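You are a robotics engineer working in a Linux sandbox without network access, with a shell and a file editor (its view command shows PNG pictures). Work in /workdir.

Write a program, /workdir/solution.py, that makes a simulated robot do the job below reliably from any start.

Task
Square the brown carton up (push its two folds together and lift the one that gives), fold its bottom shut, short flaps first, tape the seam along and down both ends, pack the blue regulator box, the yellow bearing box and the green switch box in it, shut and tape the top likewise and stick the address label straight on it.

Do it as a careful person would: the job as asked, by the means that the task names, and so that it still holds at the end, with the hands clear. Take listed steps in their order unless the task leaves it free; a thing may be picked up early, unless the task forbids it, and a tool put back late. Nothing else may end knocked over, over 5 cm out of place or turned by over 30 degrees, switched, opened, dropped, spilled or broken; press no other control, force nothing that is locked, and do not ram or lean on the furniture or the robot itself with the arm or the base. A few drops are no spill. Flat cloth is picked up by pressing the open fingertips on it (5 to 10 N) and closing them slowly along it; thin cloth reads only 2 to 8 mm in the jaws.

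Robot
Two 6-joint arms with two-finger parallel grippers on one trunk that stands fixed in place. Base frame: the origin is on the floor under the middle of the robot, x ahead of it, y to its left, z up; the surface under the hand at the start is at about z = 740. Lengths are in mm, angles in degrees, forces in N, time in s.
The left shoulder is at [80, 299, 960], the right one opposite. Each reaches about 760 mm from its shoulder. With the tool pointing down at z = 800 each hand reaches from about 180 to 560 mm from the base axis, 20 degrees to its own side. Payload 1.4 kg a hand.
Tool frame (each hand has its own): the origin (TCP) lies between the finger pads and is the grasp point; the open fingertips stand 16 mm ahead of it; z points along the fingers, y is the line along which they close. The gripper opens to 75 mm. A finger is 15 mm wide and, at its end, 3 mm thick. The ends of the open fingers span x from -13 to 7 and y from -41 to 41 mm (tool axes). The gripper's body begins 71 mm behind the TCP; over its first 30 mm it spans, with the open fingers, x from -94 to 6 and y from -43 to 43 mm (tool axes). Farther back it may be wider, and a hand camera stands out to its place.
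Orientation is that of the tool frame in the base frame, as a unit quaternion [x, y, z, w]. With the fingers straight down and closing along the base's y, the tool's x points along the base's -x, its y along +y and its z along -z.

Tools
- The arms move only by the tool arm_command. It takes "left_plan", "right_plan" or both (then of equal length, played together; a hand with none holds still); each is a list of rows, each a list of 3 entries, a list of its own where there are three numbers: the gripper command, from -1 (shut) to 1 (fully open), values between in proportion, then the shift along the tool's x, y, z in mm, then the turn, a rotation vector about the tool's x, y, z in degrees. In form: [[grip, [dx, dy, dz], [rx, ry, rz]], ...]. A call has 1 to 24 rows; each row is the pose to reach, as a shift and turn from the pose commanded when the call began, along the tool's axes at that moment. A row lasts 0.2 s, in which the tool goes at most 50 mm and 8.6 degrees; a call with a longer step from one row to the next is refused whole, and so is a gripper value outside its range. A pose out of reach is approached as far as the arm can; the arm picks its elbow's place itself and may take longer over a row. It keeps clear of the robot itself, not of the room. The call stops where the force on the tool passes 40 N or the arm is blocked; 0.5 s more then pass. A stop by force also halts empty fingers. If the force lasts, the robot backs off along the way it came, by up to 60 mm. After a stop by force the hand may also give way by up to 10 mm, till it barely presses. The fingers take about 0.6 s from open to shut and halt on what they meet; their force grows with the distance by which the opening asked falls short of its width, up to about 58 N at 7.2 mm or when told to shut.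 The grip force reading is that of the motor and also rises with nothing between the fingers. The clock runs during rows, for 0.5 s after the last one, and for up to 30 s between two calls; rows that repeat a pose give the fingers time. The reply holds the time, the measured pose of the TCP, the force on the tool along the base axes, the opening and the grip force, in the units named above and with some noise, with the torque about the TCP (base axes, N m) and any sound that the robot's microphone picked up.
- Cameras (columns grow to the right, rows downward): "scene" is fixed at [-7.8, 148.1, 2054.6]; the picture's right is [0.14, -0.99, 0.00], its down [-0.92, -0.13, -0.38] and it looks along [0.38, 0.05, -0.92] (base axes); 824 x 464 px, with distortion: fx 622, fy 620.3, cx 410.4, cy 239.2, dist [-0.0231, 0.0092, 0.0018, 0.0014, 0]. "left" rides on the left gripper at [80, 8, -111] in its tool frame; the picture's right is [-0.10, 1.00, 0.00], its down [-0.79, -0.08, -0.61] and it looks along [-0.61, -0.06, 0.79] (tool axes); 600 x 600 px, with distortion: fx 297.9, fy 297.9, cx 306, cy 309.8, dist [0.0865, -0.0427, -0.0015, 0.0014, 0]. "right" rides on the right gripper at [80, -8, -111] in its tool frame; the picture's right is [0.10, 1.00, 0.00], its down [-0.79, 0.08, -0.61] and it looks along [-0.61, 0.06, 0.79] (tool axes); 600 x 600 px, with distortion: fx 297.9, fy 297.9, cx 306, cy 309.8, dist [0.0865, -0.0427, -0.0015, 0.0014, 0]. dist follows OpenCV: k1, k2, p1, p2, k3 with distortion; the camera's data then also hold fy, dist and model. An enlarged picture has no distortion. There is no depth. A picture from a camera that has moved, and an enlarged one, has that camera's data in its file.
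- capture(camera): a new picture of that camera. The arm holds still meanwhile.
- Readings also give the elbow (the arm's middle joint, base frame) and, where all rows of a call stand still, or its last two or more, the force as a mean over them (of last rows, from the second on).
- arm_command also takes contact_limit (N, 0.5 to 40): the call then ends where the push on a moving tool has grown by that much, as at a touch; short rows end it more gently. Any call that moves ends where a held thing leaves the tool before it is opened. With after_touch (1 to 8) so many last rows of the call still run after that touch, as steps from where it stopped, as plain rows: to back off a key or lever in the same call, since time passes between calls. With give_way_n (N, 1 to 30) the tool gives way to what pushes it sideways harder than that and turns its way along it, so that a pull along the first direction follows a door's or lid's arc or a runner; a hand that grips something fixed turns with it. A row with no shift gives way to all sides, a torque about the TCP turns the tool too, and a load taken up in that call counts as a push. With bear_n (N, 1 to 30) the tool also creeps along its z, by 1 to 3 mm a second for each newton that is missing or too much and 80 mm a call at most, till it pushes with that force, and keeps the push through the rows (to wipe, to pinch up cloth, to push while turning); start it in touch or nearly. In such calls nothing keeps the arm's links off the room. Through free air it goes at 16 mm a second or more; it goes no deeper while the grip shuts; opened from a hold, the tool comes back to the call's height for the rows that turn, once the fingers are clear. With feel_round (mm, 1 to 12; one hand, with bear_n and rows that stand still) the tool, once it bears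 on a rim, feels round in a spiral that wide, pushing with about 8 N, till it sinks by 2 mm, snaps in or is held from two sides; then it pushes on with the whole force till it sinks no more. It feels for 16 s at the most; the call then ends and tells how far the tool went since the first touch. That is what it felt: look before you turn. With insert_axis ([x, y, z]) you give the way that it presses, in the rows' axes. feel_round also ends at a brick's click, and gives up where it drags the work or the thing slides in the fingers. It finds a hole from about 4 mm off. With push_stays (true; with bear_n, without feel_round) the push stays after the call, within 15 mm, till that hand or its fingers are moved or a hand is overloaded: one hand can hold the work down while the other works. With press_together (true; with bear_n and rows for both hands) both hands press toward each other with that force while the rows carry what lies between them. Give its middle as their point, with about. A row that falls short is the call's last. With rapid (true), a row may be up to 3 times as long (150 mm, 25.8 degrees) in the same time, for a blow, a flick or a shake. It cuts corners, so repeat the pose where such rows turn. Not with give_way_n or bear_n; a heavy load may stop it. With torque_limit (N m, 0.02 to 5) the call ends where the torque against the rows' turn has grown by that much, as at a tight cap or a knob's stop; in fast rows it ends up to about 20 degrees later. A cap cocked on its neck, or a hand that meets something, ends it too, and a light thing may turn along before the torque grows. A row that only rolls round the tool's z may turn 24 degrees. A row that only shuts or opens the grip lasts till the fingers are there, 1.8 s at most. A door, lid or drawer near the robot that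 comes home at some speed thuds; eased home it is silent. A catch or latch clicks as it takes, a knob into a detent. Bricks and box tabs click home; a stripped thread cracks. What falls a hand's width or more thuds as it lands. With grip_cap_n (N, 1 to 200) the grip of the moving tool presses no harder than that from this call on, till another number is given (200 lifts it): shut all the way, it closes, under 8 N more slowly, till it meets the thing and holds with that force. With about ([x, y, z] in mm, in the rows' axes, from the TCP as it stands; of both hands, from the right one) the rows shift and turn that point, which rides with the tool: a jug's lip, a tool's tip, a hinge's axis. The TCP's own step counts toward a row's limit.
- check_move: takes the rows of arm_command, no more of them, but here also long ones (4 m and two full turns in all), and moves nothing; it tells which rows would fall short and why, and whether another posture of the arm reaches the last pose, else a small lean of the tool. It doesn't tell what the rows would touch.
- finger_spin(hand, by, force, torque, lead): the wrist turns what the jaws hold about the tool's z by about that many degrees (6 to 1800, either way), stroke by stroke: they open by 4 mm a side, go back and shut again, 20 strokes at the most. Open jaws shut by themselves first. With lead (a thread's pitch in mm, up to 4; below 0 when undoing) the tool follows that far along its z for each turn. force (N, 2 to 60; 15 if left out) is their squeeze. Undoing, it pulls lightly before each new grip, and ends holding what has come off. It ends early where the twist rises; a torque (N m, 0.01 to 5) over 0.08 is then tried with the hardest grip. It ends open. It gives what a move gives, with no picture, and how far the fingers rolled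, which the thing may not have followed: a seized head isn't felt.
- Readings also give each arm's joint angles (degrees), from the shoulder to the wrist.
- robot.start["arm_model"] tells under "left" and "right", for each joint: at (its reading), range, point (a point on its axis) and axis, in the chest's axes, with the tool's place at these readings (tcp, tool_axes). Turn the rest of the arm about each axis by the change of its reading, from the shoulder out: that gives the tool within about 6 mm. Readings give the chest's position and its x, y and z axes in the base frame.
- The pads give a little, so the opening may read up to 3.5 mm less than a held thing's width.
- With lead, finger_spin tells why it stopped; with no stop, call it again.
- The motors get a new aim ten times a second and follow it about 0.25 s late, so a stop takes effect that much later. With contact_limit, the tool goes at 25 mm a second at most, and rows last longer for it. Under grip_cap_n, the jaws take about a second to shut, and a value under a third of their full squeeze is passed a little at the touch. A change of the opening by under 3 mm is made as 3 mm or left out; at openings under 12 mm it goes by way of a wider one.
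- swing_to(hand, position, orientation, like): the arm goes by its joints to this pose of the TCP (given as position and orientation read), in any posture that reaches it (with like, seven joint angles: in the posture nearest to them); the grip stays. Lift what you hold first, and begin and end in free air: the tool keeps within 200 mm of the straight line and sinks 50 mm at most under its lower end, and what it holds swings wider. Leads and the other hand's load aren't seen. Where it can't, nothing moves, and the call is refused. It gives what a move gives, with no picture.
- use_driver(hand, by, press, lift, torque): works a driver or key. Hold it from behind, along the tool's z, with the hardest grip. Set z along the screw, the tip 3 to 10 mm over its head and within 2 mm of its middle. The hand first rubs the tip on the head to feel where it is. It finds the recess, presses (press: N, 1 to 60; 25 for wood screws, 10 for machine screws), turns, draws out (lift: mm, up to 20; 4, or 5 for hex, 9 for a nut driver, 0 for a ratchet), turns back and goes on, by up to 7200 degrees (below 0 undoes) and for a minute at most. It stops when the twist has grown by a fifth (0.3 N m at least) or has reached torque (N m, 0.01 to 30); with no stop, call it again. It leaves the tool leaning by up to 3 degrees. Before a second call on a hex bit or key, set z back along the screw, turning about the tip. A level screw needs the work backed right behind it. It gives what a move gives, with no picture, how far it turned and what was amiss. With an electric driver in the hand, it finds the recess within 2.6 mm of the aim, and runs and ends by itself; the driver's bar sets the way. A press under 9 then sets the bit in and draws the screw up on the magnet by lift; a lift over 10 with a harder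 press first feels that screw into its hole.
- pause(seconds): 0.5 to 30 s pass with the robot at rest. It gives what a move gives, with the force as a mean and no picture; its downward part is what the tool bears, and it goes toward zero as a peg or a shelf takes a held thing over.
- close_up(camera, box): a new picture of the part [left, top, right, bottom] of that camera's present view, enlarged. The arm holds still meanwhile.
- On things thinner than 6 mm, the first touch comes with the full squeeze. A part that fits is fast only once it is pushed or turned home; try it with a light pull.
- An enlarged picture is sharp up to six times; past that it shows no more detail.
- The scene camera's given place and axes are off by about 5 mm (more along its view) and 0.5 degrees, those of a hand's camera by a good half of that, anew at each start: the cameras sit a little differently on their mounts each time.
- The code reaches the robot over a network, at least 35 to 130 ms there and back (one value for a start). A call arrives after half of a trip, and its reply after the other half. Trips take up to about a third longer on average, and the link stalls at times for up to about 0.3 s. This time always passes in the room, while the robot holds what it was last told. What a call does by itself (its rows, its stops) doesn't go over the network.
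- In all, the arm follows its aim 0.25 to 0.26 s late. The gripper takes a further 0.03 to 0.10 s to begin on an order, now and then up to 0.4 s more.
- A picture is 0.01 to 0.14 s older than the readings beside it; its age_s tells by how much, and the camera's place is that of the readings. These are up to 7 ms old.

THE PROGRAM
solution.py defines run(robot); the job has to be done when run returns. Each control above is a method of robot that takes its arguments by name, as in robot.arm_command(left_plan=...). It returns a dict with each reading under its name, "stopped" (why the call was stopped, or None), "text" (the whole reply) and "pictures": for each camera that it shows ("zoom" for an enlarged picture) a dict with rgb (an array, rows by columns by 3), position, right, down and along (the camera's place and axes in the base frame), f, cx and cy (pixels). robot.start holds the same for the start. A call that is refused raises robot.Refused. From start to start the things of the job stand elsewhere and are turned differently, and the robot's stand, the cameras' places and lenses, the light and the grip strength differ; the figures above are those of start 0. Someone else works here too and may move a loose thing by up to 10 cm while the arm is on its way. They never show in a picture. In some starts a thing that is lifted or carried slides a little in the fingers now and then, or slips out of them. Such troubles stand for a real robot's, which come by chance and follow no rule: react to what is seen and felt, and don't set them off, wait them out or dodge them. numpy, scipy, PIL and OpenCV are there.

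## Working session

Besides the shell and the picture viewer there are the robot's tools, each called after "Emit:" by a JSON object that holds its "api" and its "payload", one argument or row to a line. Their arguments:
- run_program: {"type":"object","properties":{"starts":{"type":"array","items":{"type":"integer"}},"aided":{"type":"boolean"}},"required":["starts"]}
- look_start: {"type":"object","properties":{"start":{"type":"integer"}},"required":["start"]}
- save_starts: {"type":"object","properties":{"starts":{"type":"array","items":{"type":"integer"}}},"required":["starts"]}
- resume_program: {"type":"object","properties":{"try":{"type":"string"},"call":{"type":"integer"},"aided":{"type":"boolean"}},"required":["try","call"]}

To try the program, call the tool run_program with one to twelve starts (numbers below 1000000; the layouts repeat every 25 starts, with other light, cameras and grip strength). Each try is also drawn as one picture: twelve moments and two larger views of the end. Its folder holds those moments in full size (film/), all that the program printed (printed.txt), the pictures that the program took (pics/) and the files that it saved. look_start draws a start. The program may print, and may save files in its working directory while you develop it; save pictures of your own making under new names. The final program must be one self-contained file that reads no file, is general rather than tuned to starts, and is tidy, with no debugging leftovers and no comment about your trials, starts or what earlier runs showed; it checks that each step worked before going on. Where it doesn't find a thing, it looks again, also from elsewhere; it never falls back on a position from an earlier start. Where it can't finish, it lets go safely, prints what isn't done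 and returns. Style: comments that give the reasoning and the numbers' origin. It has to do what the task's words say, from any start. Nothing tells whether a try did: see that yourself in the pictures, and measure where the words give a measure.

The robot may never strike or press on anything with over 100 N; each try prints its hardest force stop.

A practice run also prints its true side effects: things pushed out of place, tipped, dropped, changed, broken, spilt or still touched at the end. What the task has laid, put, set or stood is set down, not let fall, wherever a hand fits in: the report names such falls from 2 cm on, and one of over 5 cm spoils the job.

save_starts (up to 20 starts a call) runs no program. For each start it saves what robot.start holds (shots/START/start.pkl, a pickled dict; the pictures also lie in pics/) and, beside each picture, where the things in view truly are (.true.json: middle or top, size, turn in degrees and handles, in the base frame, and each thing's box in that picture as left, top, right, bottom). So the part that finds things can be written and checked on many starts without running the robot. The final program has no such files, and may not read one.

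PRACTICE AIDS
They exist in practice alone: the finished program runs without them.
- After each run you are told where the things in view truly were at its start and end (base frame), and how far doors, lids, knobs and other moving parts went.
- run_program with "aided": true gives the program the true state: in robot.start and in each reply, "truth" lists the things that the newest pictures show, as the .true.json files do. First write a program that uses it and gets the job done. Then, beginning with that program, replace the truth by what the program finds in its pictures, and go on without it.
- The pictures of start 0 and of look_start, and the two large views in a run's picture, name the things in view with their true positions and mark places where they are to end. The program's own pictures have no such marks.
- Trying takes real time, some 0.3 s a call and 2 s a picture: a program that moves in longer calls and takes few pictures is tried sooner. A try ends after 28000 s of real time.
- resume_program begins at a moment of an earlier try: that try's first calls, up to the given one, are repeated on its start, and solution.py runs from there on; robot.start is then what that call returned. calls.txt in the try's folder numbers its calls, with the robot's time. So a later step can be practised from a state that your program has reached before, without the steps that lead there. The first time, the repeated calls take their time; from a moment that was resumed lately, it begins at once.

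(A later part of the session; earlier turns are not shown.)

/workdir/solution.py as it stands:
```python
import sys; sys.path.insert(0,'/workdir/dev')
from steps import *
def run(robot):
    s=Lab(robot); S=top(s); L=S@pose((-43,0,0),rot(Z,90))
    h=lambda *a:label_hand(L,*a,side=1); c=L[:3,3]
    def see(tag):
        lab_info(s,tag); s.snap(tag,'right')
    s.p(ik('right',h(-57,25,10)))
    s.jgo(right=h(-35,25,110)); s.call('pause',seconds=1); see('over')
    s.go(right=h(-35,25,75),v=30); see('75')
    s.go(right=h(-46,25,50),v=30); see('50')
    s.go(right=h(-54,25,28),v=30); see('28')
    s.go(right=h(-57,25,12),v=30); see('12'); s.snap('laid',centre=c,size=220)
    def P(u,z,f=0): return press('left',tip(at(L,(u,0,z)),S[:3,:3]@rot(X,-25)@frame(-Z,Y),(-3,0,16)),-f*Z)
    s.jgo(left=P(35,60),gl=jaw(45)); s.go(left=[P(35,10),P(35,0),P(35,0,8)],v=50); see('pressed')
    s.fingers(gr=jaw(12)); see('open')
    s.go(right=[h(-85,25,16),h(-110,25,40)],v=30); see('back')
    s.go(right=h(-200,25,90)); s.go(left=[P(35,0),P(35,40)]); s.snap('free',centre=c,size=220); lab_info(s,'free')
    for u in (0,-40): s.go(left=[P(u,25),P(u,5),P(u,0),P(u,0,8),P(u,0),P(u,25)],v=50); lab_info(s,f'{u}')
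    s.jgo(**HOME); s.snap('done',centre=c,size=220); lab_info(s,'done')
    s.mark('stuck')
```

```bash
cd /workdir; sed -n 330,520p dev/steps.py
```

```text
        s.go(**c(x,z,w=w),v=60); tiltinfo(s,f'{x},{z}')
    s.go(**c(9,97,25,0),v=80); s.go(**c(9,97,40,0,dz=130))
def flip(s,S,f=4.5,beta=40):
    B=pose(np.r_[S[:2,3],740],S[:3,:3])
    def c(x,z,psi,gap=0,f=f,w=0,dz=0): return clamp(B@pose((x,0,z)),gap,f,psi=psi,beta=beta,dz=dz,fz=w)
    s.jgo(**c(-52,125,-45,30,0,dz=100),gl=-1,gr=-1); s.go(**c(-52,125,-48,15,0))
    s.go(**both([c(-52,125,-48,0,0),c(-52,125,-48)]),v=50); tiltinfo(s,'clamped')
    for x,z,psi,w in ((-55,180,-25,.8),(-55,205,-12,1.2),(-20,180,-12,.8),(5,160,-12,.5),(5,138,-12,0)):
        s.go(**c(x,z,psi,w=w),v=60); tiltinfo(s,f'{x},{z}')
    s.go(**c(5,138,-12,15,0),v=80); s.go(**c(-29,90,-45,15,0)); tiltinfo(s,'lying')
    s.go(**both([c(-29,90,-45,0,0),c(-29,90,-45)]),v=50); tiltinfo(s,'clamped')
    for x,z,psi,w in ((-29,125,-22,.8),(-29,150,-8,1.2),(0,132,-8,.8),(30,113,-8,.5),(40,95,-8,0),(2,95,-8,0)):
        s.go(**c(x,z,psi,w=w),v=60); tiltinfo(s,f'{x},{z}')
    s.go(**c(2,95,-8,25,0),v=80); s.go(**c(2,95,-20,40,0,dz=130))
def tiltinfo(s,tag):
    s.call('capture',camera='scene'); c={t['name'].replace('brown carton ',''):t for t in s.r.get('truth',[])}
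    try:
        a,b=np.array(c['brown carton']['centre']),np.array(c['back wall']['centre']); m=(a+b)/2; d=unit(a-b); d=d if d[2]<-.1 or (abs(d[2])<=.1 and (d[0]>0)==(m[2]>820)) else -d
        t=np.degrees(np.arctan2(-d[2],d[0])); y=s.v['B'][:3,1]; u=np.cross(d,y)
        P=[at(s.read(k),(-3,0,16))-m for k in SIDES]
        s.p(s.n,tag,'angle',round(t),'centre',m,'P',*[np.array([p@d,p@u+137]) for p in P],'tipz',[round(at(s.read(k),(-3,0,16))[2]-740) for k in SIDES],' '.join(f"{''.join(w[0] for w in k.split())}={t['now']:.0f}" for k,t in sorted(c.items()) if 'now' in t and 'top' in k and abs(t['now'])>2))
    except KeyError: s.p(s.n,tag,'hidden')
def flip(s,S,f=10,beta=40):
    B=pose(np.r_[S[:2,3],740],S[:3,:3]); s.v['B']=B
    def c(x,z,psi,gap=0,f=f,w=0,dz=0): return clamp(B@pose((x,0,z)),gap,f,psi=psi,beta=beta,dz=dz,fz=w)
    s.jgo(**c(-45,135,-45,30,0,dz=100),gl=-1,gr=-1); s.go(**c(-45,135,-48,15,0))
    s.go(**both([c(-45,135,-48,0,0),c(-45,135,-48,0,3),c(-45,135,-48)]),v=50); tiltinfo(s,'clamped')
    for x,z,psi,w in ((-45,180,-25,.8),(-45,208,-12,1.2),(-45,208,-12,1.2),(-20,180,-12,.8),(5,160,-12,.5),(5,133,-12,0)):
        s.go(**c(x,z,psi,w=w),v=60); tiltinfo(s,f'{x},{z}')
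    s.go(**c(5,133,-12,15,0),v=80); s.go(**c(-34,90,-45,15,0)); tiltinfo(s,'lying')
    s.go(**both([c(-34,90,-45,0,0),c(-34,90,-45,0,3),c(-34,90,-45)]),v=50); tiltinfo(s,'clamped')
    for x,z,psi,w in ((-34,125,-22,.8),(-34,145,0,1.2),(-34,145,0,1.2),(0,128,0,.8),(30,110,0,.5),(40,92,0,0),(2,92,-8,0)):
        s.go(**c(x,z,psi,w=w),v=60); tiltinfo(s,f'{x},{z}')
    s.go(**c(2,92,-8,25,0),v=80); s.go(**c(2,95,-20,40,0,dz=130))
def flip(s,S,f=10,beta=40,test=0):
    B=pose(np.r_[S[:2,3],740],S[:3,:3]); s.v['B']=B
    def c(x,z,psi,gap=0,f=f,w=0,dz=0): return clamp(B@pose((x,0,z)),gap,f,psi=psi,beta=beta,dz=dz,fz=w)
    s.jgo(**c(-45,135,-45,30,0,dz=100),gl=-1,gr=-1); s.go(**c(-45,135,-48,15,0))
    s.go(**both([c(-45,135,-48,0,0),c(-45,135,-48,0,3),c(-45,135,-48)]),v=50); tiltinfo(s,'clamped')
    for x,z,psi,w in ((-45,180,-25,.8),(-45,208,-12,1.2),(-20,180,-12,.8),(5,160,-12,.5),(5,135,-12,0)):
        s.go(**c(x,z,psi,w=w),v=60); tiltinfo(s,f'{x},{z}')
    s.go(**c(5,133,-12,15,0),v=80)
    for i in range(test):
        p0,p1=((-45,-22),(-30,-30))[i%2]
        s.go(**c(-34,90,p0,15,0)); s.go(**both([c(-34,90,p0,0,0),c(-34,90,p0,0,3),c(-34,90,p0)]),v=50); tiltinfo(s,f'clamped {p0}')
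        s.go(**c(-34,122,p1,w=.8),v=60); tiltinfo(s,'up'); s.go(**c(-34,88,p0),v=60); tiltinfo(s,'down'); s.go(**c(-34,90,p0,15,0))
    s.go(**c(-34,90,-45,15,0)); s.go(**both([c(-34,90,-45,0,0),c(-34,90,-45,0,3),c(-34,90,-45)]),v=50); tiltinfo(s,'clamped')
    for x,z,psi,w in ((-34,125,-22,.8),(-34,150,0,1.2),(0,132,0,.8),(30,110,0,.5),(40,92,0,0),(2,92,-8,0)):
        s.go(**c(x,z,psi,w=w),v=60); tiltinfo(s,f'{x},{z}')
    s.go(**c(2,92,-8,25,0),v=80); s.go(**c(2,95,-20,40,0,dz=130))
BOX={'blue regulator box':(75,55,40),'yellow bearing box':(52,52,30),'green switch box':(70,40,34)}
def box_grasps(B,size):
    out=[]
    for turn in (0,180)+((90,270) if size[0]==size[1] else ()):
        for tilt in range(-50,51,5):
            H=pose((0,0,max(size[2]/2-14,22-size[2]/2)),rot(Z,turn)@DOWN@rot(Y,tilt))
            m=min(margin('left',pose((0,0,dz))@B@H) for dz in (0,60))
            if m>4: out.append((abs(tilt)-m*.01,H,turn,tilt))
    return sorted(out,key=lambda o:o[0])
def box_of(s,name):
    s.call('capture',camera='scene'); t=s.T[name]; s.p('   ',name,t['centre'],t['yaw'],t['tilt']); return pose(t['centre'],rot(Z,t['yaw']))
def pick_box(s,name):
    B=box_of(s,name); _,H,turn,tilt=box_grasps(B,BOX[name])[0]; s.p('grasp',turn,tilt)
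    s.jgo(left=pose((0,0,90))@B@H if margin('left',pose((0,0,90))@B@H)>0 else pose((0,0,60))@B@H,gl=1); s.go(left=B@H,v=100); s.fingers(gl=-1,n=6,grip_cap_n=20); s.show('grip',['left'])
    s.go(left=pose((0,0,60))@B@H); return H,tilt
def pack(s,name,K,w,z):
    H,tilt=pick_box(s,name); size=BOX[name]
    if tilt:
        T=pose((400,330,740+size[2]/2+H[2,3]+1),DOWN@rot(Y,tilt)); s.jgo(left=pose((0,0,60))@T); s.go(left=T,v=80); s.fingers(gl=1); s.go(left=pose((0,0,70))@T)
        H,tilt=pick_box(s,name)
    T=K@pose((w,0,z+size[2]/2+H[2,3]),frame(-Z,Y)); up=pose(np.r_[T[:2,3],975],T[:3,:3])
    s.jgo(left=pose((380,280,980),rot(Z,-45)@DOWN)); s.jgo(left=up); s.snap('over','left'); box_of(s,name); s.show('over',['left'])
    s.go(left=pose((0,0,15))@T,v=120); s.go(left=T,v=40); s.show('down',['left']); box_of(s,name)
    s.fingers(gl=jaw(size[1]+12)); s.go(left=up,v=120); box_of(s,name)
    s.jgo(left=pose((380,280,980),rot(Z,-45)@DOWN),gl=1)
def box_grasps(B,size):
    out=[]
    for turn in (0,180)+((90,270) if size[0]==size[1] else ()):
        for tilt in range(-55,56,5):
          for crook in (0,5,-5,10,-10,15,-15):
           for skew in (0,8,-8):
            H=pose((0,0,max(size[2]/2-14,20-size[2]/2)+abs(crook)*.4),rot(Z,turn+skew)@rot(X,crook)@DOWN@rot(Y,tilt))
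            m=min(margin('left',pose((0,0,dz))@B@H) for dz in (0,50))
            if m>3: out.append((abs(tilt)/10+abs(crook)/4+abs(skew)/5-m*.001,H,turn,(tilt,crook,skew)))
    return sorted(out,key=lambda o:o[0])
def nearer(s,name,B):
    size=BOX[name]; out=unit(np.r_[B[:2,3]-[60,300],0]); top=B[:3,3]+size[2]/2*Z
    R=frame(sind(45)*out-cosd(45)*Z,-out); T=tip(top+4*out,R,(7,0,16)); mv=pose(-110*out)
    s.jgo(left=pose((0,0,50))@T,gl=jaw(25)); s.go(left=[T,press('left',T,-4*Z,(7,0,16))],v=50); s.show('on',['left'])
    s.go(left=press('left',mv@T,-4*Z-1.2*out,(7,0,16)),v=60); s.show('dragged',['left']); s.go(left=pose((0,0,60))@mv@T)
def pick_box(s,name):
    B=box_of(s,name); G=box_grasps(B,BOX[name])
    if not G: nearer(s,name,B); B=box_of(s,name); G=box_grasps(B,BOX[name])
    _,H,turn,tilt=G[0]; s.p('grasp',turn,tilt)
    s.jgo(left=pose((0,0,50))@B@H,gl=1); s.go(left=B@H,v=100); s.fingers(gl=-1,n=6,grip_cap_n=20); s.show('grip',['left'])
    s.go(left=pose((0,0,50))@B@H); box_of(s,name); return H,tilt[0]
def nearer(s,name,B):
    size=BOX[name]; out=unit(np.r_[B[:2,3]-[60,300],0]); n=B[:3,1]*np.sign(B[:3,1]@out)
    edge=B[:3,3]+size[2]/2*Z+out*size[1]/2/(n@out)
    R=frame(sind(50)*out-cosd(50)*Z,-out); T=tip(edge+8*out,R,(7,0,2)); mv=pose(-115*out)
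    s.jgo(left=pose(-15*out+45*Z)@T,gl=jaw(25)); s.go(left=[pose(10*Z)@T,T,press('left',T,-2*Z,(7,0,2))],v=50); s.show('on',['left'])
    s.go(left=press('left',mv@T,-2*Z-2*out,(7,0,2)),v=60); s.show('dragged',['left']); s.go(left=[pose(8*out+10*Z)@mv@T,pose((0,0,60))@mv@T])
def topwalls(s,end='top'):
    s.call('capture',camera='scene'); body(s); t=s.T['inside']; z=t['top'][2]+(94 if end=='top' else 6)
    S=pose(np.r_[t['top'][:2],z],rot(Z,(t['yaw']+180)%180-90)); x,y=S[:3,0],S[:3,1]; c=S[:3,3]
    return S,dict(left=(c+121.5*y-5*Z,-y),right=(c-121.5*y-5*Z,y),near=(c-86.5*x-1.5*Z,x),far=(c+86.5*x-1.5*Z,-x))
def fold_short(s,W,peak=140,w=0):
    def sp(a,f=1,up=0): return {k:sweep(k,W[k][0]+w*X,W[k][1],a,f,up,(20 if k=='left' else -20)*np.interp(a,[30,90],[1,.3])) for k in SIDES}
    s.jgo(**sp(0,0,40),gl=-1,gr=-1); s.go(**both([sp(0,0,-5),sp(0)]),v=30)
    for aa in ((10,20,30,45),(60,75,90),(105,120),(135,peak)):
        s.go(**both([sp(a) for a in aa]),v=50); eye(s,f'{aa[-1]}'); s.p('      ',*[polar(s,k,*W[k]) for k in SIDES])
    s.go(**both([sp(a,0,3) for a in np.linspace(peak,80,4)]+[sp(60,0,60)]),v=100); eye(s,'rest')
def fold_long(s,end='top',yaw=-30):
    k='left'
    for name,back in (('near',False),('far',True)):
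        S,W=topwalls(s,end)
        N=lambda a,f=1,up=0: sweep(k,*W[name],a,f,up,-20 if back else yaw,1.15,back)
        s.jgo(left=N(0,0,45),gl=-1); s.go(left=[N(0,0,15)]); s.go(left=[N(0,0,-5),N(0)],v=40); eye(s,'on',(k,))
        for aa in ((5,10,15,20,30,40),(50,60,70,80,90)):
            s.go(left=[N(a) for a in aa],v=50); eye(s,f'{aa[-1]}',(k,))
        s.snap(name,centre=S[:3,3],size=450)
        s.go(left=[N(a,0,10) for a in (80,60,40)]+[N(30,0,50)])
def leaned(T,side='left'):
    out=unit(np.r_[T[:2,3]-base(side)[:2],0])
    for a in range(0,40,3):
        U=pose(T[:3,3],rot(np.cross(out,Z),a)@T[:3,:3])
        if margin(side,U)>4: return U
def pack(s,name,w,z,crook):
    H,tilt=pick_box(s,name); size=BOX[name]
    if tilt:
        T=pose((400,360,740+size[2]/2+H[2,3]+1),DOWN@rot(Y,tilt)); s.jgo(left=pose((0,0,60))@T); s.go(left=T,v=80); s.fingers(gl=1); s.go(left=pose((0,0,70))@T)
        H,tilt=pick_box(s,name)
    s.jgo(left=pose((380,340,980),rot(Z,-45)@DOWN)); S,W=topwalls(s); K=pose(np.r_[S[:2,3],0],S[:3,:3])
    T=K@pose((w,0,z+size[2]/2+H[2,3]+crook*.3),rot(Y,crook)@frame(-Z,Y)); up=leaned(pose(np.r_[T[:2,3],972],T[:3,:3]))
    s.jgo(left=up); box_of(s,name); s.show('over',['left'])
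    s.go(left=[leaned(pose(np.r_[T[:2,3],880],T[:3,:3])),pose((0,0,15))@T],v=120); s.go(left=T,v=40); s.show('down',['left'])
    s.fingers(gl=jaw(s.r['left_opening']+7)); s.go(left=[T@pose((0,0,-35)),leaned(pose(np.r_[T[:2,3],880],T[:3,:3])),up],v=120); s.snap('in','left'); box_of(s,name); body(s)
    s.jgo(left=pose((380,340,980),rot(Z,-45)@DOWN),gl=1)
def fold_long(s,end='top',who=(('near','right',15),('far','left',-30))):
    for name,k,yaw in who:
        S,W=topwalls(s,end); back=name=='far'
        N=lambda a,f=1,up=0: sweep(k,*W[name],a,f,up,yaw,1.15,back)
        s.jgo(**{k:N(0,0,45),'g'+k[0]:-1}); s.go(**{k:[N(0,0,15)]}); s.go(**{k:[N(0,0,-5),N(0)]},v=40); eye(s,'on',(k,))
        for aa in ((5,10,15,20,30,40),(50,60,70,80,90)):
            s.go(**{k:[N(a) for a in aa]},v=50); eye(s,f'{aa[-1]}',(k,))
        s.snap(name,centre=S[:3,3],size=450)
        s.go(**{k:[N(a,0,10) for a in (80,60,40)]+[N(30,0,50)]}); s.jgo(**{k:HOME[k]})
HOME={'left':pose((330,320,1010),FWD),'right':pose((330,-320,1010),FWD)}
def edge_force(n,a,k,cap=7.5):
    a=max(a,1); t=crease(max(a,6),k); r=min(t/np.tan(np.radians(a)),np.sqrt(max(cap**2-t*t,0))) if a<90 else 0
    return t*(cosd(a)*n-sind(a)*Z)-r*(sind(a)*n+cosd(a)*Z)
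def top(s,end='top'):
    s.call('capture',camera='scene'); body(s); t={t['name']:t for t in s.r['truth']}['brown carton']
    R=rot(Z,(t['yaw']+180)%180-90); c=np.array(t['centre'])
    for sg in (1,-1):
        p=c+sg*86.5*R[:,0]
        if any(np.linalg.norm((np.array(w['centre'])-p)[:2])<126 and np.linalg.norm((np.array(w['centre'])-c)[:2])>60 for w in s.r['truth'] if 'wall' in w['name']): break
    return pose(np.r_[p[:2],c[2]+52],R)
def topwalls(s,end='top'):
    S=top(s); x,y=S[:3,0],S[:3,1]; c=S[:3,3]
    return S,dict(left=(c+121.5*y-5*Z,-y),right=(c-121.5*y-5*Z,y),near=(c-86.5*x-1.5*Z,x),far=(c+86.5*x-1.5*Z,-x))
def hold_shut(s,S):
    s.jgo(left=holder(S,80,90),gl=1); s.go(left=holder(S,80,65,x=4)); s.go(left=holder(S,80,45,x=4),v=60); eye(s,'on',['left']); s.p(ltip(s,S))
    for h,f,o in ((30,4,72),(20,10,66),(8,18,60),(0,24,56)): s.go(left=holder(S,80,h,f,x=3),gl=jaw(o),v=60)
    eye(s,'shut',['left']); s.p(ltip(s,S))
def stroke(s,S,end='top',F=6):
    step=lambda *a: gstep(s,S,*a)
    step('near',[(-160,-65,-12)],80)
    step('touch',[(-135,-65,-12),(-135,-65,-12,(-F,0))],30)
    step('up',[(-135,-25,-12,(-F,-1.5)),(-135,-5,-12,(-F*.7,-1.5)),(-135,14,-12,(-F*.5,-1.5))],40)
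    for i in range(4):
        if roller(s,S)[2]>4: break
        step('more',[(-135,20+6*i,-12,(-F*.5,-1.5))],40)
    step('over',[(-112,14,-8,(-1,0)),(-105,11,-5,(0,6)),(-30,11,5,(0,6))],40)
    s.check(roller(s,S)[1]>-60)
    s.go(left=[holder(S,80,0,0),holder(S,100,50,0)],v=60)
    s.jgo(left=pose((330,420,1000),rot(Z,20)@FWD)); S=top(s,end)
    step('end',[(105,11,5,(0,6))],60)
    step('edge',[(140,11,5,(0,3))],40)
    for f in (2,5,8): step('cut',[(142,-12,5,(0,f))],40)
    step('off',[(145,40,5),(0,70,0)],80,True)
def label_hand(L,s_,pitch,dz=0,side=1):
    """L: label frame, x to its far end"""
    R=rot(Y,pitch)@frame(X,side*Y); return L@pose((s_,0,dz),R)
def lab_info(s,tag):
    s.show(tag,['right']); s.call('capture',camera='scene'); s.p('     ',[{k:v for k,v in t.items() if k not in('name','box')} for t in s.r['truth'] if t['name']=='address label'])
```

```bash
cd /workdir; for n in 020 025 031 036 046 047 050 055 056; do echo "#### $n"; cat runs/${n}_start0/solution.py | grep -v '^import\|^from\|^sys'; done
```

```text
#### 020
def run(robot):
    s=Lab(robot)
    park_gun(s)
    F2=pose((430,50,TZ0)); drag(s,flat_pose(s),F2); s.snap('dragged'); s.carton(); s.p(s.T['red tape gun'])
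    F=s.v['F']=flat_pose(s); s.mark('dragged')
    V=square(s,F)
    for ths in ([110,125],[140],[148]):
        s.go(right=[V(t) for t in ths],v=40); s.show(f'{ths[-1]}',['right']); s.call('capture',camera='right'); s.carton()
    s.snap('over',centre=at(F,(0,0,80)),size=350)
    s.go(right=[vpose(F,t,np.interp(t,[90,150],[45,70])) for t in (135,120,105,90)]+[pose((0,-30,40))@vpose(F,85,45)],v=60); s.snap('free',centre=at(F,(0,0,80)),size=350); s.carton()
    s.mark('squared')
#### 025
def run(robot):
    s=Lab(robot); F=s.v['F']
    square(s,F); F=s.v['F']=flat_pose(s)
    V=overfold(s,F,s.T['left wall']['now']); s.mark('V')
    for ths in ([110,125],[135],[142],[146],[149],[152],[155]):
        s.go(right=[V(t) for t in ths],v=40); peek(s,f"{ths[-1]} {at(s.read('right'),(-3,30,16))}")
        if s.T['left wall']['now']>149.5: break
    s.snap('over',centre=at(F,(0,0,80)),size=350); F2=flat_pose(s); D=pose(F2[:3,3]-F[:3,3])
    W=[D@V(t,0) for t in (135,120,105,90)]+[D@pose((0,-40,60))@V(85,0)]
    if s.go(right=W,v=60): s.go(right=W[-1],v=60)
    s.snap('free',centre=at(F,(0,0,80)),size=350); s.carton()
    s.mark('squared')
#### 031
def run(robot):
    s=Lab(robot); K=pose((449,103,828),rot(Z,-1))
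    s.go(right=pose((350,-260,980),DOWN))
    stand(s,K,(420,10),15); S=s.v['S']=standing(s); s.p(S); s.snap('free',centre=S[:3,3],size=450)
    s.mark('standing')
    sp=lambda a,r=62:{k:short_pose(S,k,a,r) for k in SIDES}
    s.jgo(**sp(-30),gl=.6,gr=.6)
    for a in (15,30,45):
        s.go(**both([sp(a-15),sp(a)]),v=40); s.show(f'{a}'); s.snap(f'{a}',centre=S[:3,3],size=450); body(s)
    if s.T['left bottom flap']['now']<15: return
    for peak in (90,110,130):
        s.go(**both([sp(a) for a in np.linspace(45,peak,5)]),v=60); s.show(f'{peak}'); s.snap(f'{peak}',centre=S[:3,3],size=450); body(s)
        s.call('pause',seconds=3)
        s.go(**both([sp(a) for a in np.linspace(peak,30,5)]),v=100); eye(s,'rest')
    s.go(**sp(-30)); s.snap('free',centre=S[:3,3],size=450); body(s)
    s.mark('short')
#### 036
def run(robot):
    s=Lab(robot); W=walls(s); S=s.v['S']
    s.go(left=pose((330,300,1020),FWD),right=pose((400,-230,1020),FWD),gl=-1,gr=-1)
    fold_short(s,W); s.snap('short',centre=S[:3,3],size=450); s.mark('short')
#### 046
def run(robot):
    s=Lab(robot); S=top(s); D=pose((0,0,-50))
    slide(s,S@D,pose((425,-50,S[2,3]),rot(Z,17))@D); s.go(right=pose((400,-300,1000),FWD)); S=top(s); s.p(S); s.mark('slid')
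    hold_shut(s,S); take_gun(s,grasp(1,-34,-5,8)); S=top(s)
    def step(tag,L,v=40,pic=False):
        s.go(right=[gun_at(s,S,*a) for a in L],v=v); s.show(tag,['right']); s.p('      roller',roller(s,S))
        if pic: s.snap(tag,centre=at(S,(0,40,-20)),size=360); body(s)
    s.jgo(right=gun_at(s,S,-175,20,-15)); d=gun_true(s); s.v['H']=pose(-(s.read('right')@inv(s.v['H']))[:3,:3].T@d)@s.v['H']; gun_true(s)
    s.mark('ready')
    step('near',[(-160,-65,-15)],80)
    step('touch',[(-135,-65,-15),(-134,-65,-15,(-2,0))],30)
    step('up',[(-134,-10,-15,(-2,0))],40)
    step('over',[(-133,4,-10,(-1,1)),(-123,11,-5,(0,3)),(-105,11,0,(0,5)),(-30,11,5,(0,5))],40)
    s.go(left=[holder(S,80,0,0),holder(S,100,50,0)],v=50)
    s.jgo(left=pose((250,500,1000),rot(Z,40)@FWD)); S=top(s)
    step('end',[(20,11,25,(0,5)),(90,11,48,(0,5))],50)
    s.mark('end')
    step('edge',[(120,11,52,(0,4)),(137,6,52,(0,1))],30)
    step('down',[(137,-10,52,(1,0)),(135,-35,52,(2,0))],30)
    step('down',[(135,-65,52,(2,0))],30,True)
    s.mark('down')
    for lam in (45,38,30,22): step('cut',[(135,-65,lam,(2,0))],30)
    step('off',[(190,-55,20),(190,60,20),(-100,80,0)],100,True)
    S=top(s); drop_gun(s); ends(s,S); s.mark('taped')
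#### 047
def run(robot):
    s=Lab(robot); S=top(s); D=pose((0,0,-50))
    hold_shut(s,S); take_gun(s,grasp(1,-34,-5,8)); S=top(s)
    def step(tag,L,v=40,pic=False):
        s.go(right=[gun_at(s,S,*a) for a in L],v=v); s.show(tag,['right']); s.p('      roller',roller(s,S))
        if pic: s.snap(tag,centre=at(S,(0,40,-20)),size=360); body(s)
    s.jgo(right=gun_at(s,S,-175,20,-15)); d=gun_true(s); s.v['H']=pose(-(s.read('right')@inv(s.v['H']))[:3,:3].T@d)@s.v['H']; gun_true(s)
    s.mark('ready')
    step('near',[(-160,-65,-15)],80)
    step('touch',[(-135,-65,-15),(-134,-65,-15,(-2,0))],30)
    step('up',[(-134,-10,-15,(-2,0))],40)
    step('over',[(-133,4,-10,(-1,1)),(-123,11,-5,(0,3)),(-105,11,0,(0,5)),(-30,11,5,(0,5))],40)
    s.go(left=[holder(S,80,0,0),holder(S,100,50,0)],v=50)
    s.jgo(left=pose((250,500,1000),rot(Z,40)@FWD)); S=top(s)
    step('end',[(20,11,25,(0,5)),(90,11,48,(0,5))],50)
    s.mark('end')
    step('edge',[(120,11,52,(0,4)),(137,6,52,(0,1))],30)
    step('down',[(137,-10,52,(1,0)),(135,-35,52,(2,0))],30)
    step('down',[(135,-65,52,(2,0))],30,True)
    s.mark('down')
    for lam in (45,38,30,22): step('cut',[(135,-65,lam,(2,0))],30)
    step('off',[(190,-55,20),(190,60,20),(-100,80,0)],100,True)
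    S=top(s); drop_gun(s); ends(s,S); s.mark('taped')
#### 050
def run(robot):
    s=Lab(robot); S=top(s)
    stroke(s,S); drop_gun(s); s.mark('stroke1')
    S=top(s); D=pose((0,0,-22)); c=np.array([415,-10,S[2,3]])
    slide(s,S@D,pose(c,rot(Z,-55))@D); S=top(s); s.p(S)
    slide(s,S@pose(R=rot(Z,90))@D,pose(c,rot(Z,-55))@D,88); S=top(s); s.p(S); s.mark('turned')
    s.go(right=pose((400,-300,1000),FWD))
    s.jgo(left=holder(S,80,50),gl=jaw(60)); s.go(left=[holder(S,80,0),holder(S,80,0,16)],v=60)
    take_gun(s,grasp(1,-34,-5,10)); S=top(s); s.jgo(right=gun_at(s,S,-175,20,-12)); fix_H(s); s.mark('ready')
    stroke(s,S); drop_gun(s); S=top(s); s.mark('stroke2')
    slide(s,S@D,pose(c,rot(Z,0))@D); S=top(s); s.p(S); s.mark('taped'); ends(s,S)
#### 055
def run(robot):
    s=Lab(robot); S=top(s); sync(s,'left'); sync(s,'right')
    flip(s,S); tiltinfo(s,'end'); s.mark('flipped')
#### 056
def run(robot):
    s=Lab(robot); S=top(s); sync(s,'left'); sync(s,'right')
    flip(s,S,test=4); tiltinfo(s,'end'); s.mark('flipped')
```

```bash
cd /workdir; for n in 061 062 063 065 066 067; do echo "#### $n"; cat runs/${n}_start0/solution.py | grep -v '^import\|^from\|^sys'; done
```

```text
#### 061
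def run(robot):
    s=Lab(robot)
    K=pose((413,-14,800),rot(Z,3)); K2=pose((392,105,800))
    slide(s,K@pose((0,0,10)),K2@pose((0,0,10)))
    s.go(**clamp(K2,40,0,dz=170))
    s.jgo(right=pose((330,-330,1000),FWD),left=pose((380,340,980),rot(Z,-45)@DOWN))
    for name,w,z,c in (('blue regulator box',-32,747,8),('yellow bearing box',-35,786,8),('green switch box',35,745,0)):
        pack(s,name,w,z,c)
    s.snap('packed',centre=(392,105,800),size=350)
    s.mark('packed')
    S,W=topwalls(s); fold_short(s,W,140,20); s.snap('short',centre=S[:3,3],size=350); s.mark('short')
    s.go(right=[s.shift('right',(0,-60,40)),pose((400,-260,1000),FWD)],left=s.shift('left',(0,60,40)))
    fold_long(s); s.go(left=pose((330,260,1020),FWD)); s.snap('free',centre=S[:3,3],size=450); body(s); s.mark('long')
#### 062
def run(robot):
    s=Lab(robot); S,W=topwalls(s)
    def sp(a,f=1,up=0): return {k:sweep(k,W[k][0]+20*X,W[k][1],a,f,up,(6 if k=='left' else -6)) for k in SIDES}
    for T in (2,5,10):
        s.go(**both([sp(80,0,3),sp(90),sp(105),sp(120),sp(135)]),v=60); s.call('pause',seconds=T); eye(s,f'held{T}')
        s.go(**both([sp(a,0,3) for a in np.linspace(135,70,4)]),v=100); eye(s,'rest')
    s.go(**sp(60,0,70)); D=pose((0,0,-30)); s.go(**clamp(S@D,40,0,dz=150))
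    slide(s,S@D,pose((440,-30,S[2,3]),rot(Z,10))@D); s.go(**clamp(pose((440,-30,S[2,3]),rot(Z,10))@D,40,0,dz=150)); s.jgo(**HOME); s.mark('slid')
    fold_long(s); s.snap('free',centre=S[:3,3],size=450); body(s); s.mark('long')
#### 063
def run(robot):
    s=Lab(robot)
    fold_long(s); s.snap('free',centre=(430,-40,840),size=450); s.mark('long'); S=top(s); s.p(S); D=pose((0,0,-30))
    s.check(min(s.T[k+' top flap']['now'] for k in ('front','back'))>36)
    s.jgo(**clamp(S@D,40,0,dz=150),gl=-1,gr=-1); slide(s,S@D,pose((425,-50,S[2,3]),rot(Z,17))@D); s.go(right=pose((400,-300,1000),FWD),left=s.shift('left',(0,30,80))); S=top(s); s.p(S)
    hold_shut(s,S); take_gun(s,grasp(1,-34,-5,8)); S=top(s); s.jgo(right=gun_at(s,S,-175,20,-12)); fix_H(s); s.mark('ready')
    stroke(s,S); drop_gun(s); s.mark('stroke1')
#### 065
def run(robot):
    s=Lab(robot); S=top(s); D=pose((-35,0,-30))
    s.jgo(**HOME); slide(s,S@D,pose((405,195,S[2,3]),rot(Z,0))@D,f=5); s.jgo(**HOME); S=top(s); s.p(S); s.v['S']=S; s.mark('aside')
    t=s.T['address label']; L=pose(t['centre'],rot(Z,t['yaw']+90))
    for side in (1,-1): s.p(side,ik('right',label_hand(L,-57,10,0,side)))
    side=max((1,-1),key=lambda k:margin('right',label_hand(L,-57,10,0,k))); h=lambda *a:label_hand(L,*a,side=side); s.v['side']=side
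    s.jgo(left=look('left',(600,130,900),(640,-60,815)))
    s.jgo(right=h(-120,10,60),gr=jaw(30)); s.go(right=h(-100,10,3)); s.snap('before','right'); s.snap('before','left')
    s.go(right=h(-57,10,3),v=50); s.snap('at','right'); c=s.snap('at','left'); p=project(c,(640,-60,815)); box=[int(p[0]-110),int(p[1]-110),int(p[0]+110),int(p[1]+110)]; s.snap('at','left',box=box)
    s.mark('at')
    s.fingers(gr=-1); lab_info(s,'shut'); s.snap('shut','left',box=box)
    s.go(right=h(-90,10,8),v=40); lab_info(s,'33'); s.snap('33','left')
    s.go(right=h(-130,10,15),v=40); lab_info(s,'73'); s.snap('73','left')
    s.go(right=h(-170,10,25),v=40); lab_info(s,'113'); s.snap('113','left'); s.snap('113','right')
    s.mark('peeled')
#### 066
def run(robot):
    s=Lab(robot); S=top(s)
    t=s.T['address label']; L=pose(t['centre'],rot(Z,t['yaw']+90))
    h=lambda *a:label_hand(L,*a,side=1); c=(610,-60,815)
    s.jgo(right=h(-120,10,60),gr=jaw(30)); s.go(right=h(-100,10,5)); s.snap('before','right')
    s.go(right=h(-57,10,5),v=50); s.snap('at','right'); s.show('at',['right'])
    s.fingers(gr=-1); lab_info(s,'shut'); s.snap('shut','right'); s.snap('shut',centre=c,size=220)
    s.go(right=h(-90,10,8),v=40); lab_info(s,'33'); s.snap('33','right')
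    s.go(right=h(-130,10,15),v=40); lab_info(s,'73'); s.snap('73','right')
    s.go(right=h(-170,10,25),v=40); lab_info(s,'113'); s.snap('113','right'); s.snap('113',centre=c,size=220)
    s.go(right=h(-190,10,90),v=40); lab_info(s,'up'); s.snap('up','right')
    s.mark('peeled')
#### 067
def run(robot):
    s=Lab(robot); S=top(s); L=S@pose((-43,0,0),rot(Z,90))
    h=lambda *a:label_hand(L,*a,side=1); c=L[:3,3]
    def see(tag):
        lab_info(s,tag); s.snap(tag,'right')
    s.p(ik('right',h(-57,25,10)))
    s.jgo(right=h(-35,25,110)); s.call('pause',seconds=1); see('over')
    s.go(right=h(-35,25,75),v=30); see('75')
    s.go(right=h(-46,25,50),v=30); see('50')
    s.go(right=h(-54,25,28),v=30); see('28')
    s.go(right=h(-57,25,12),v=30); see('12'); s.snap('laid',centre=c,size=220)
    def P(u,z,f=0): return press('left',tip(at(L,(u,0,z)),S[:3,:3]@rot(X,-25)@frame(-Z,Y),(-3,0,16)),-f*Z)
    s.jgo(left=P(35,60),gl=jaw(45)); s.go(left=[P(35,10),P(35,0),P(35,0,8)],v=50); see('pressed')
    s.fingers(gr=jaw(12)); see('open')
    s.go(right=[h(-85,25,16),h(-110,25,40)],v=30); see('back')
    s.go(right=h(-200,25,90)); s.go(left=[P(35,0),P(35,40)]); s.snap('free',centre=c,size=220); lab_info(s,'free')
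    for u in (0,-40): s.go(left=[P(u,25),P(u,5),P(u,0),P(u,0,8),P(u,0),P(u,25)],v=50); lab_info(s,f'{u}')
    s.jgo(**HOME); s.snap('done',centre=c,size=220); lab_info(s,'done')
    s.mark('stuck')
```

View /workdir/start0/pics/000_scene.png

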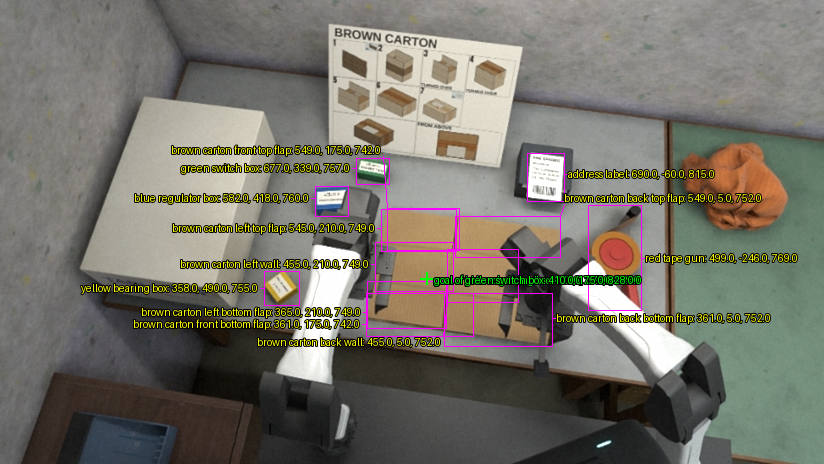

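```bash
cd /workdir; ls; ls dev; ls shots/0 shots/0/pics; cat shots/0/pics/*scene.true.json | python3 -c "
import json,sys
d=json.load(sys.stdin)
for t in (d if isinstance(d,list) else d.get('things',d)): print(t)
"; cat dev/t_cal2.py; ls runs/067_start0 runs/067_start0/pics | head -60
```

```text
dev
pics
runs
shots
solution.py
start0
tmp
__pycache__
head.py
kin.py
lab.py
last.sh
mont.py
overview.py
steps.py
t_block.py
t_box.py
t_cal.py
t_cal2.py
t_clamp.py
t_clamp2.py
t_fric.py
t_g.py
t_hist.py
t_k.py
t_kin.py
t_pinch.py
t_place.py
t_place2.py
t_reach.py
t_sag.py
t_stiff.py
t_tape_kin.py
t_turn.py
topview.py
shots/0:
pics
start.pkl

shots/0/pics:
000_left.json
000_left.png
000_left.true.json
000_right.json
000_right.png
000_right.true.json
000_scene.json
000_scene.png
000_scene.true.json
{'name': 'blue regulator box', 'centre': [582.0, 418.0, 760.0], 'size': [75.0, 55.0, 40.0], 'yaw': 102.0, 'tilt': 0, 'foot_top_z': [740.0, 780.0], 'box': [315, 186, 348, 216]}
{'name': 'brown carton inside', 'top': [410.0, 175.0, 828.0], 'size': [228.0, 158.0], 'yaw': -90.0}
{'name': 'yellow bearing box', 'centre': [358.0, 490.0, 755.0], 'size': [52.0, 52.0, 30.0], 'yaw': -133.0, 'tilt': 0, 'foot_top_z': [740.0, 770.0], 'box': [264, 271, 299, 305]}
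{'name': 'green switch box', 'centre': [677.0, 339.0, 757.0], 'size': [70.0, 40.0, 34.0], 'yaw': 87.0, 'tilt': 0, 'foot_top_z': [740.0, 774.0], 'box': [356, 158, 389, 184]}
{'name': 'address label', 'centre': [690.0, -60.0, 815.0], 'size': [76.0, 114.0, 0.0], 'yaw': -90.0, 'tilt': 0, 'foot_top_z': [814.0, 816.0], 'box': [527, 153, 564, 201]}
{'name': 'brown carton back bottom flap', 'centre': [361.0, 5.0, 752.0], 'handles': [[326.0, -34.0, 752.0]], 'moves': 'turns', 'axis': [0.0, -1.0, 0.0], 'pivot': [404.0, 5.0, 752.0], 'now': 0.0, 'shut_open': [90.0, 0.0], 'box': [444, 293, 552, 346]}
{'name': 'brown carton back wall', 'centre': [455.0, 5.0, 752.0], 'moves': 'turns', 'axis': [-1.0, 0.0, 0.0], 'pivot': [455.0, -115.0, 750.0], 'now': 178.0, 'shut_open': [90.0, 0.0], 'box': [447, 249, 518, 302]}
{'name': 'brown carton left bottom flap', 'centre': [365.0, 210.0, 749.0], 'handles': [[330.0, 183.0, 750.0]], 'moves': 'turns', 'axis': [0.0, -1.0, 0.03], 'pivot': [408.0, 210.0, 749.0], 'now': 0.0, 'shut_open': [90.0, 0.0], 'box': [367, 281, 446, 328]}
{'name': 'brown carton front bottom flap', 'centre': [361.0, 175.0, 742.0], 'handles': [[326.0, 214.0, 742.0]], 'moves': 'turns', 'axis': [0.0, 1.0, 0.0], 'pivot': [404.0, 175.0, 742.0], 'now': 0.0, 'shut_open': [90.0, 0.0], 'box': [366, 293, 473, 336]}
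{'name': 'brown carton left wall', 'centre': [455.0, 210.0, 749.0], 'moves': 'turns', 'axis': [-1.0, 0.0, 0.0], 'pivot': [455.0, 125.0, 750.0], 'now': 2.0, 'shut_open': [90.0, 0.0], 'box': [375, 242, 453, 291]}
{'name': 'brown carton back top flap', 'centre': [549.0, 5.0, 752.0], 'handles': [[584.0, 5.0, 752.0]], 'moves': 'turns', 'axis': [0.0, 1.0, 0.0], 'pivot': [506.0, 5.0, 752.0], 'now': 0.0, 'shut_open': [90.0, 0.0], 'box': [455, 216, 560, 257]}
{'name': 'red tape gun', 'centre': [499.0, -246.0, 769.0], 'size': [307.0, 125.0, 58.0], 'yaw': 10.0, 'tilt': 0, 'foot_top_z': [740.0, 798.0], 'handles': [[410.0, -279.0, 769.0]], 'box': [588, 205, 641, 310]}
{'name': 'brown carton left top flap', 'centre': [545.0, 210.0, 749.0], 'handles': [[580.0, 210.0, 749.0]], 'moves': 'turns', 'axis': [0.0, 1.0, -0.03], 'pivot': [502.0, 210.0, 749.0], 'now': 0.0, 'shut_open': [90.0, 0.0], 'box': [381, 209, 456, 251]}
{'name': 'brown carton front top flap', 'centre': [549.0, 175.0, 742.0], 'handles': [[584.0, 175.0, 742.0]], 'moves': 'turns', 'axis': [0.0, -1.0, 0.0], 'pivot': [506.0, 175.0, 742.0], 'now': 0.0, 'shut_open': [90.0, 0.0], 'box': [387, 208, 459, 250]}
from lab import *
from scipy.optimize import least_squares
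out=pickle.load(open('/workdir/tmp/cal.pkl','rb'))
def X6(x): return pose(x[:3],Rot.from_rotvec(np.radians(x[3:6])).as_matrix())
def camT(c): return pose(c['position'],np.column_stack([c['right'],c['down'],c['along']]))
def withT(c,T): return dict(c,position=T[:3,3],right=T[:3,0],down=T[:3,1],along=T[:3,2])
def grav(side,q):
    def U(q):
        T,S,E,P,W=fk(side,q,True); return 9.81e-3*(1.3*(S[2]+E[2])/2+1.0*(E[2]+P[2])/2+.45*P[2]+.4*W[2]+.65*at(T,(-40,0,-100))[2])
    return np.array([(U(q+np.eye(6)[i]*.1)-U(q))/np.radians(.1) for i in range(6)])
for run in ('008_start0','008_start11'):
  for side in SIDES:
    D=[o for o in out if o[0]==run and o[1]==side]
    G=[grav(side,o[2]) for o in D]
    from kin import fk
    TAU=[]
    for o in D:
        J=np.array([(fk(side,o[2]+np.eye(6)[i]*.1)[:3,3]-fk(side,o[2])[:3,3])/np.radians(.1)/1000 for i in range(6)]); TAU.append(J@o[6])
    for name,sig in (('toolrot',[0]*6+[3,3,3,5,5,5]+[0]*6+[0]*6+[0]*3),('joint',[4]*6+[2,2,2,.3,.3,.3]+[0]*6+[0]*6+[0]*3),('joint+tool',[4]*6+[5,5,5,4,4,4]+[0]*6+[0]*6+[0]*3),('joint+sag',[4]*6+[2,2,2,.3,.3,.3]+[0,.5,.5,1,1,1]+[0]*6+[0]*3),('j+t+sag',[4]*6+[5,5,5,4,4,4]+[0,.5,.5,1,1,1]+[0]*6+[0]*3),('j+t+sag+gain',[4]*6+[5,5,5,4,4,4]+[0,.5,.5,1,1,1]+[2]*6+[0]*3),('j+t+sag+fr',[4]*6+[5,5,5,4,4,4]+[0,.5,.5,1,1,1]+[0]*6+[1]*3)):
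        sig=np.array(sig+[.5,.5,.5,.1,.1,.3]+[2,2],float); act=sig>0
        def res(y,per=False):
            x=np.zeros(len(sig)); x[act]=y*sig[act]; R=[]
            for o,g,tau in zip(D,G,TAU):
                P,Q,n,cam,C,H=o[-1]; q=o[2]; T=o[3]; dq=x[:6]-x[12:18]*g+x[18:24]*np.radians(q-[20,10,90,60,80,0])+np.r_[x[24:27]*tau[:3],0,0,0]
                Tt=fk(side,q+dq)@inv(fk(side,q))@T@X6(x[6:12]); c=withT(cam,Tt@inv(T)@camT(cam))
                P=P.copy(); P[:,0]+=np.sign(P[:,0])*x[33]*(np.abs(P[:,0])>130); P[:,1]=(P[:,1]+85)*(1+x[34]/205)-85
                R.append(((project(c,at(C@X6(x[27:33]),P))-Q)*n).sum(1))
            if per: return R,x
            return np.r_[np.concatenate(R)/3,y]
        r=least_squares(res,np.zeros(act.sum()),loss='soft_l1'); R,x=res(r.x,True)
        print(run[-2:],side[0],f'{name:13s} med {np.median(np.abs(np.concatenate(R))):.2f}','dq',x[:6],'tool',x[6:12],'sag',np.round(x[13:18]*10),'gain',x[18:24] if sig[18] else x[24:27] if sig[24] else '',x[33:])
runs/067_start0:
calls.txt
film
film.png
hist.pkl
log.txt
pics
printed.txt
s546_over.pkl
s546_over.png
s549_75.pkl
s549_75.png
s552_50.pkl
s552_50.png
s555_28.pkl
s555_28.png
s558_12.pkl
s558_12.png
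s559_laid.pkl
s559_laid.png
s563_pressed.pkl
s563_pressed.png
s566_open.pkl
s566_open.png
s569_back.pkl
s569_back.png
s572_free.pkl
s572_free.png
s579_done.pkl
s579_done.png
solution.py
states.pkl

runs/067_start0/pics:
611_scene.json
611_scene.png
614_scene.json
614_scene.png
615_right.json
615_right.png
617_scene.json
617_scene.png
618_right.json
618_right.png
620_scene.json
620_scene.png
621_right.json
621_right.png
623_scene.json
623_scene.png
624_right.json
624_right.png
626_scene.json
626_scene.png
627_right.json
627_right.png
628_zoom.json
628_zoom.png
631_scene.json
631_scene.png
```

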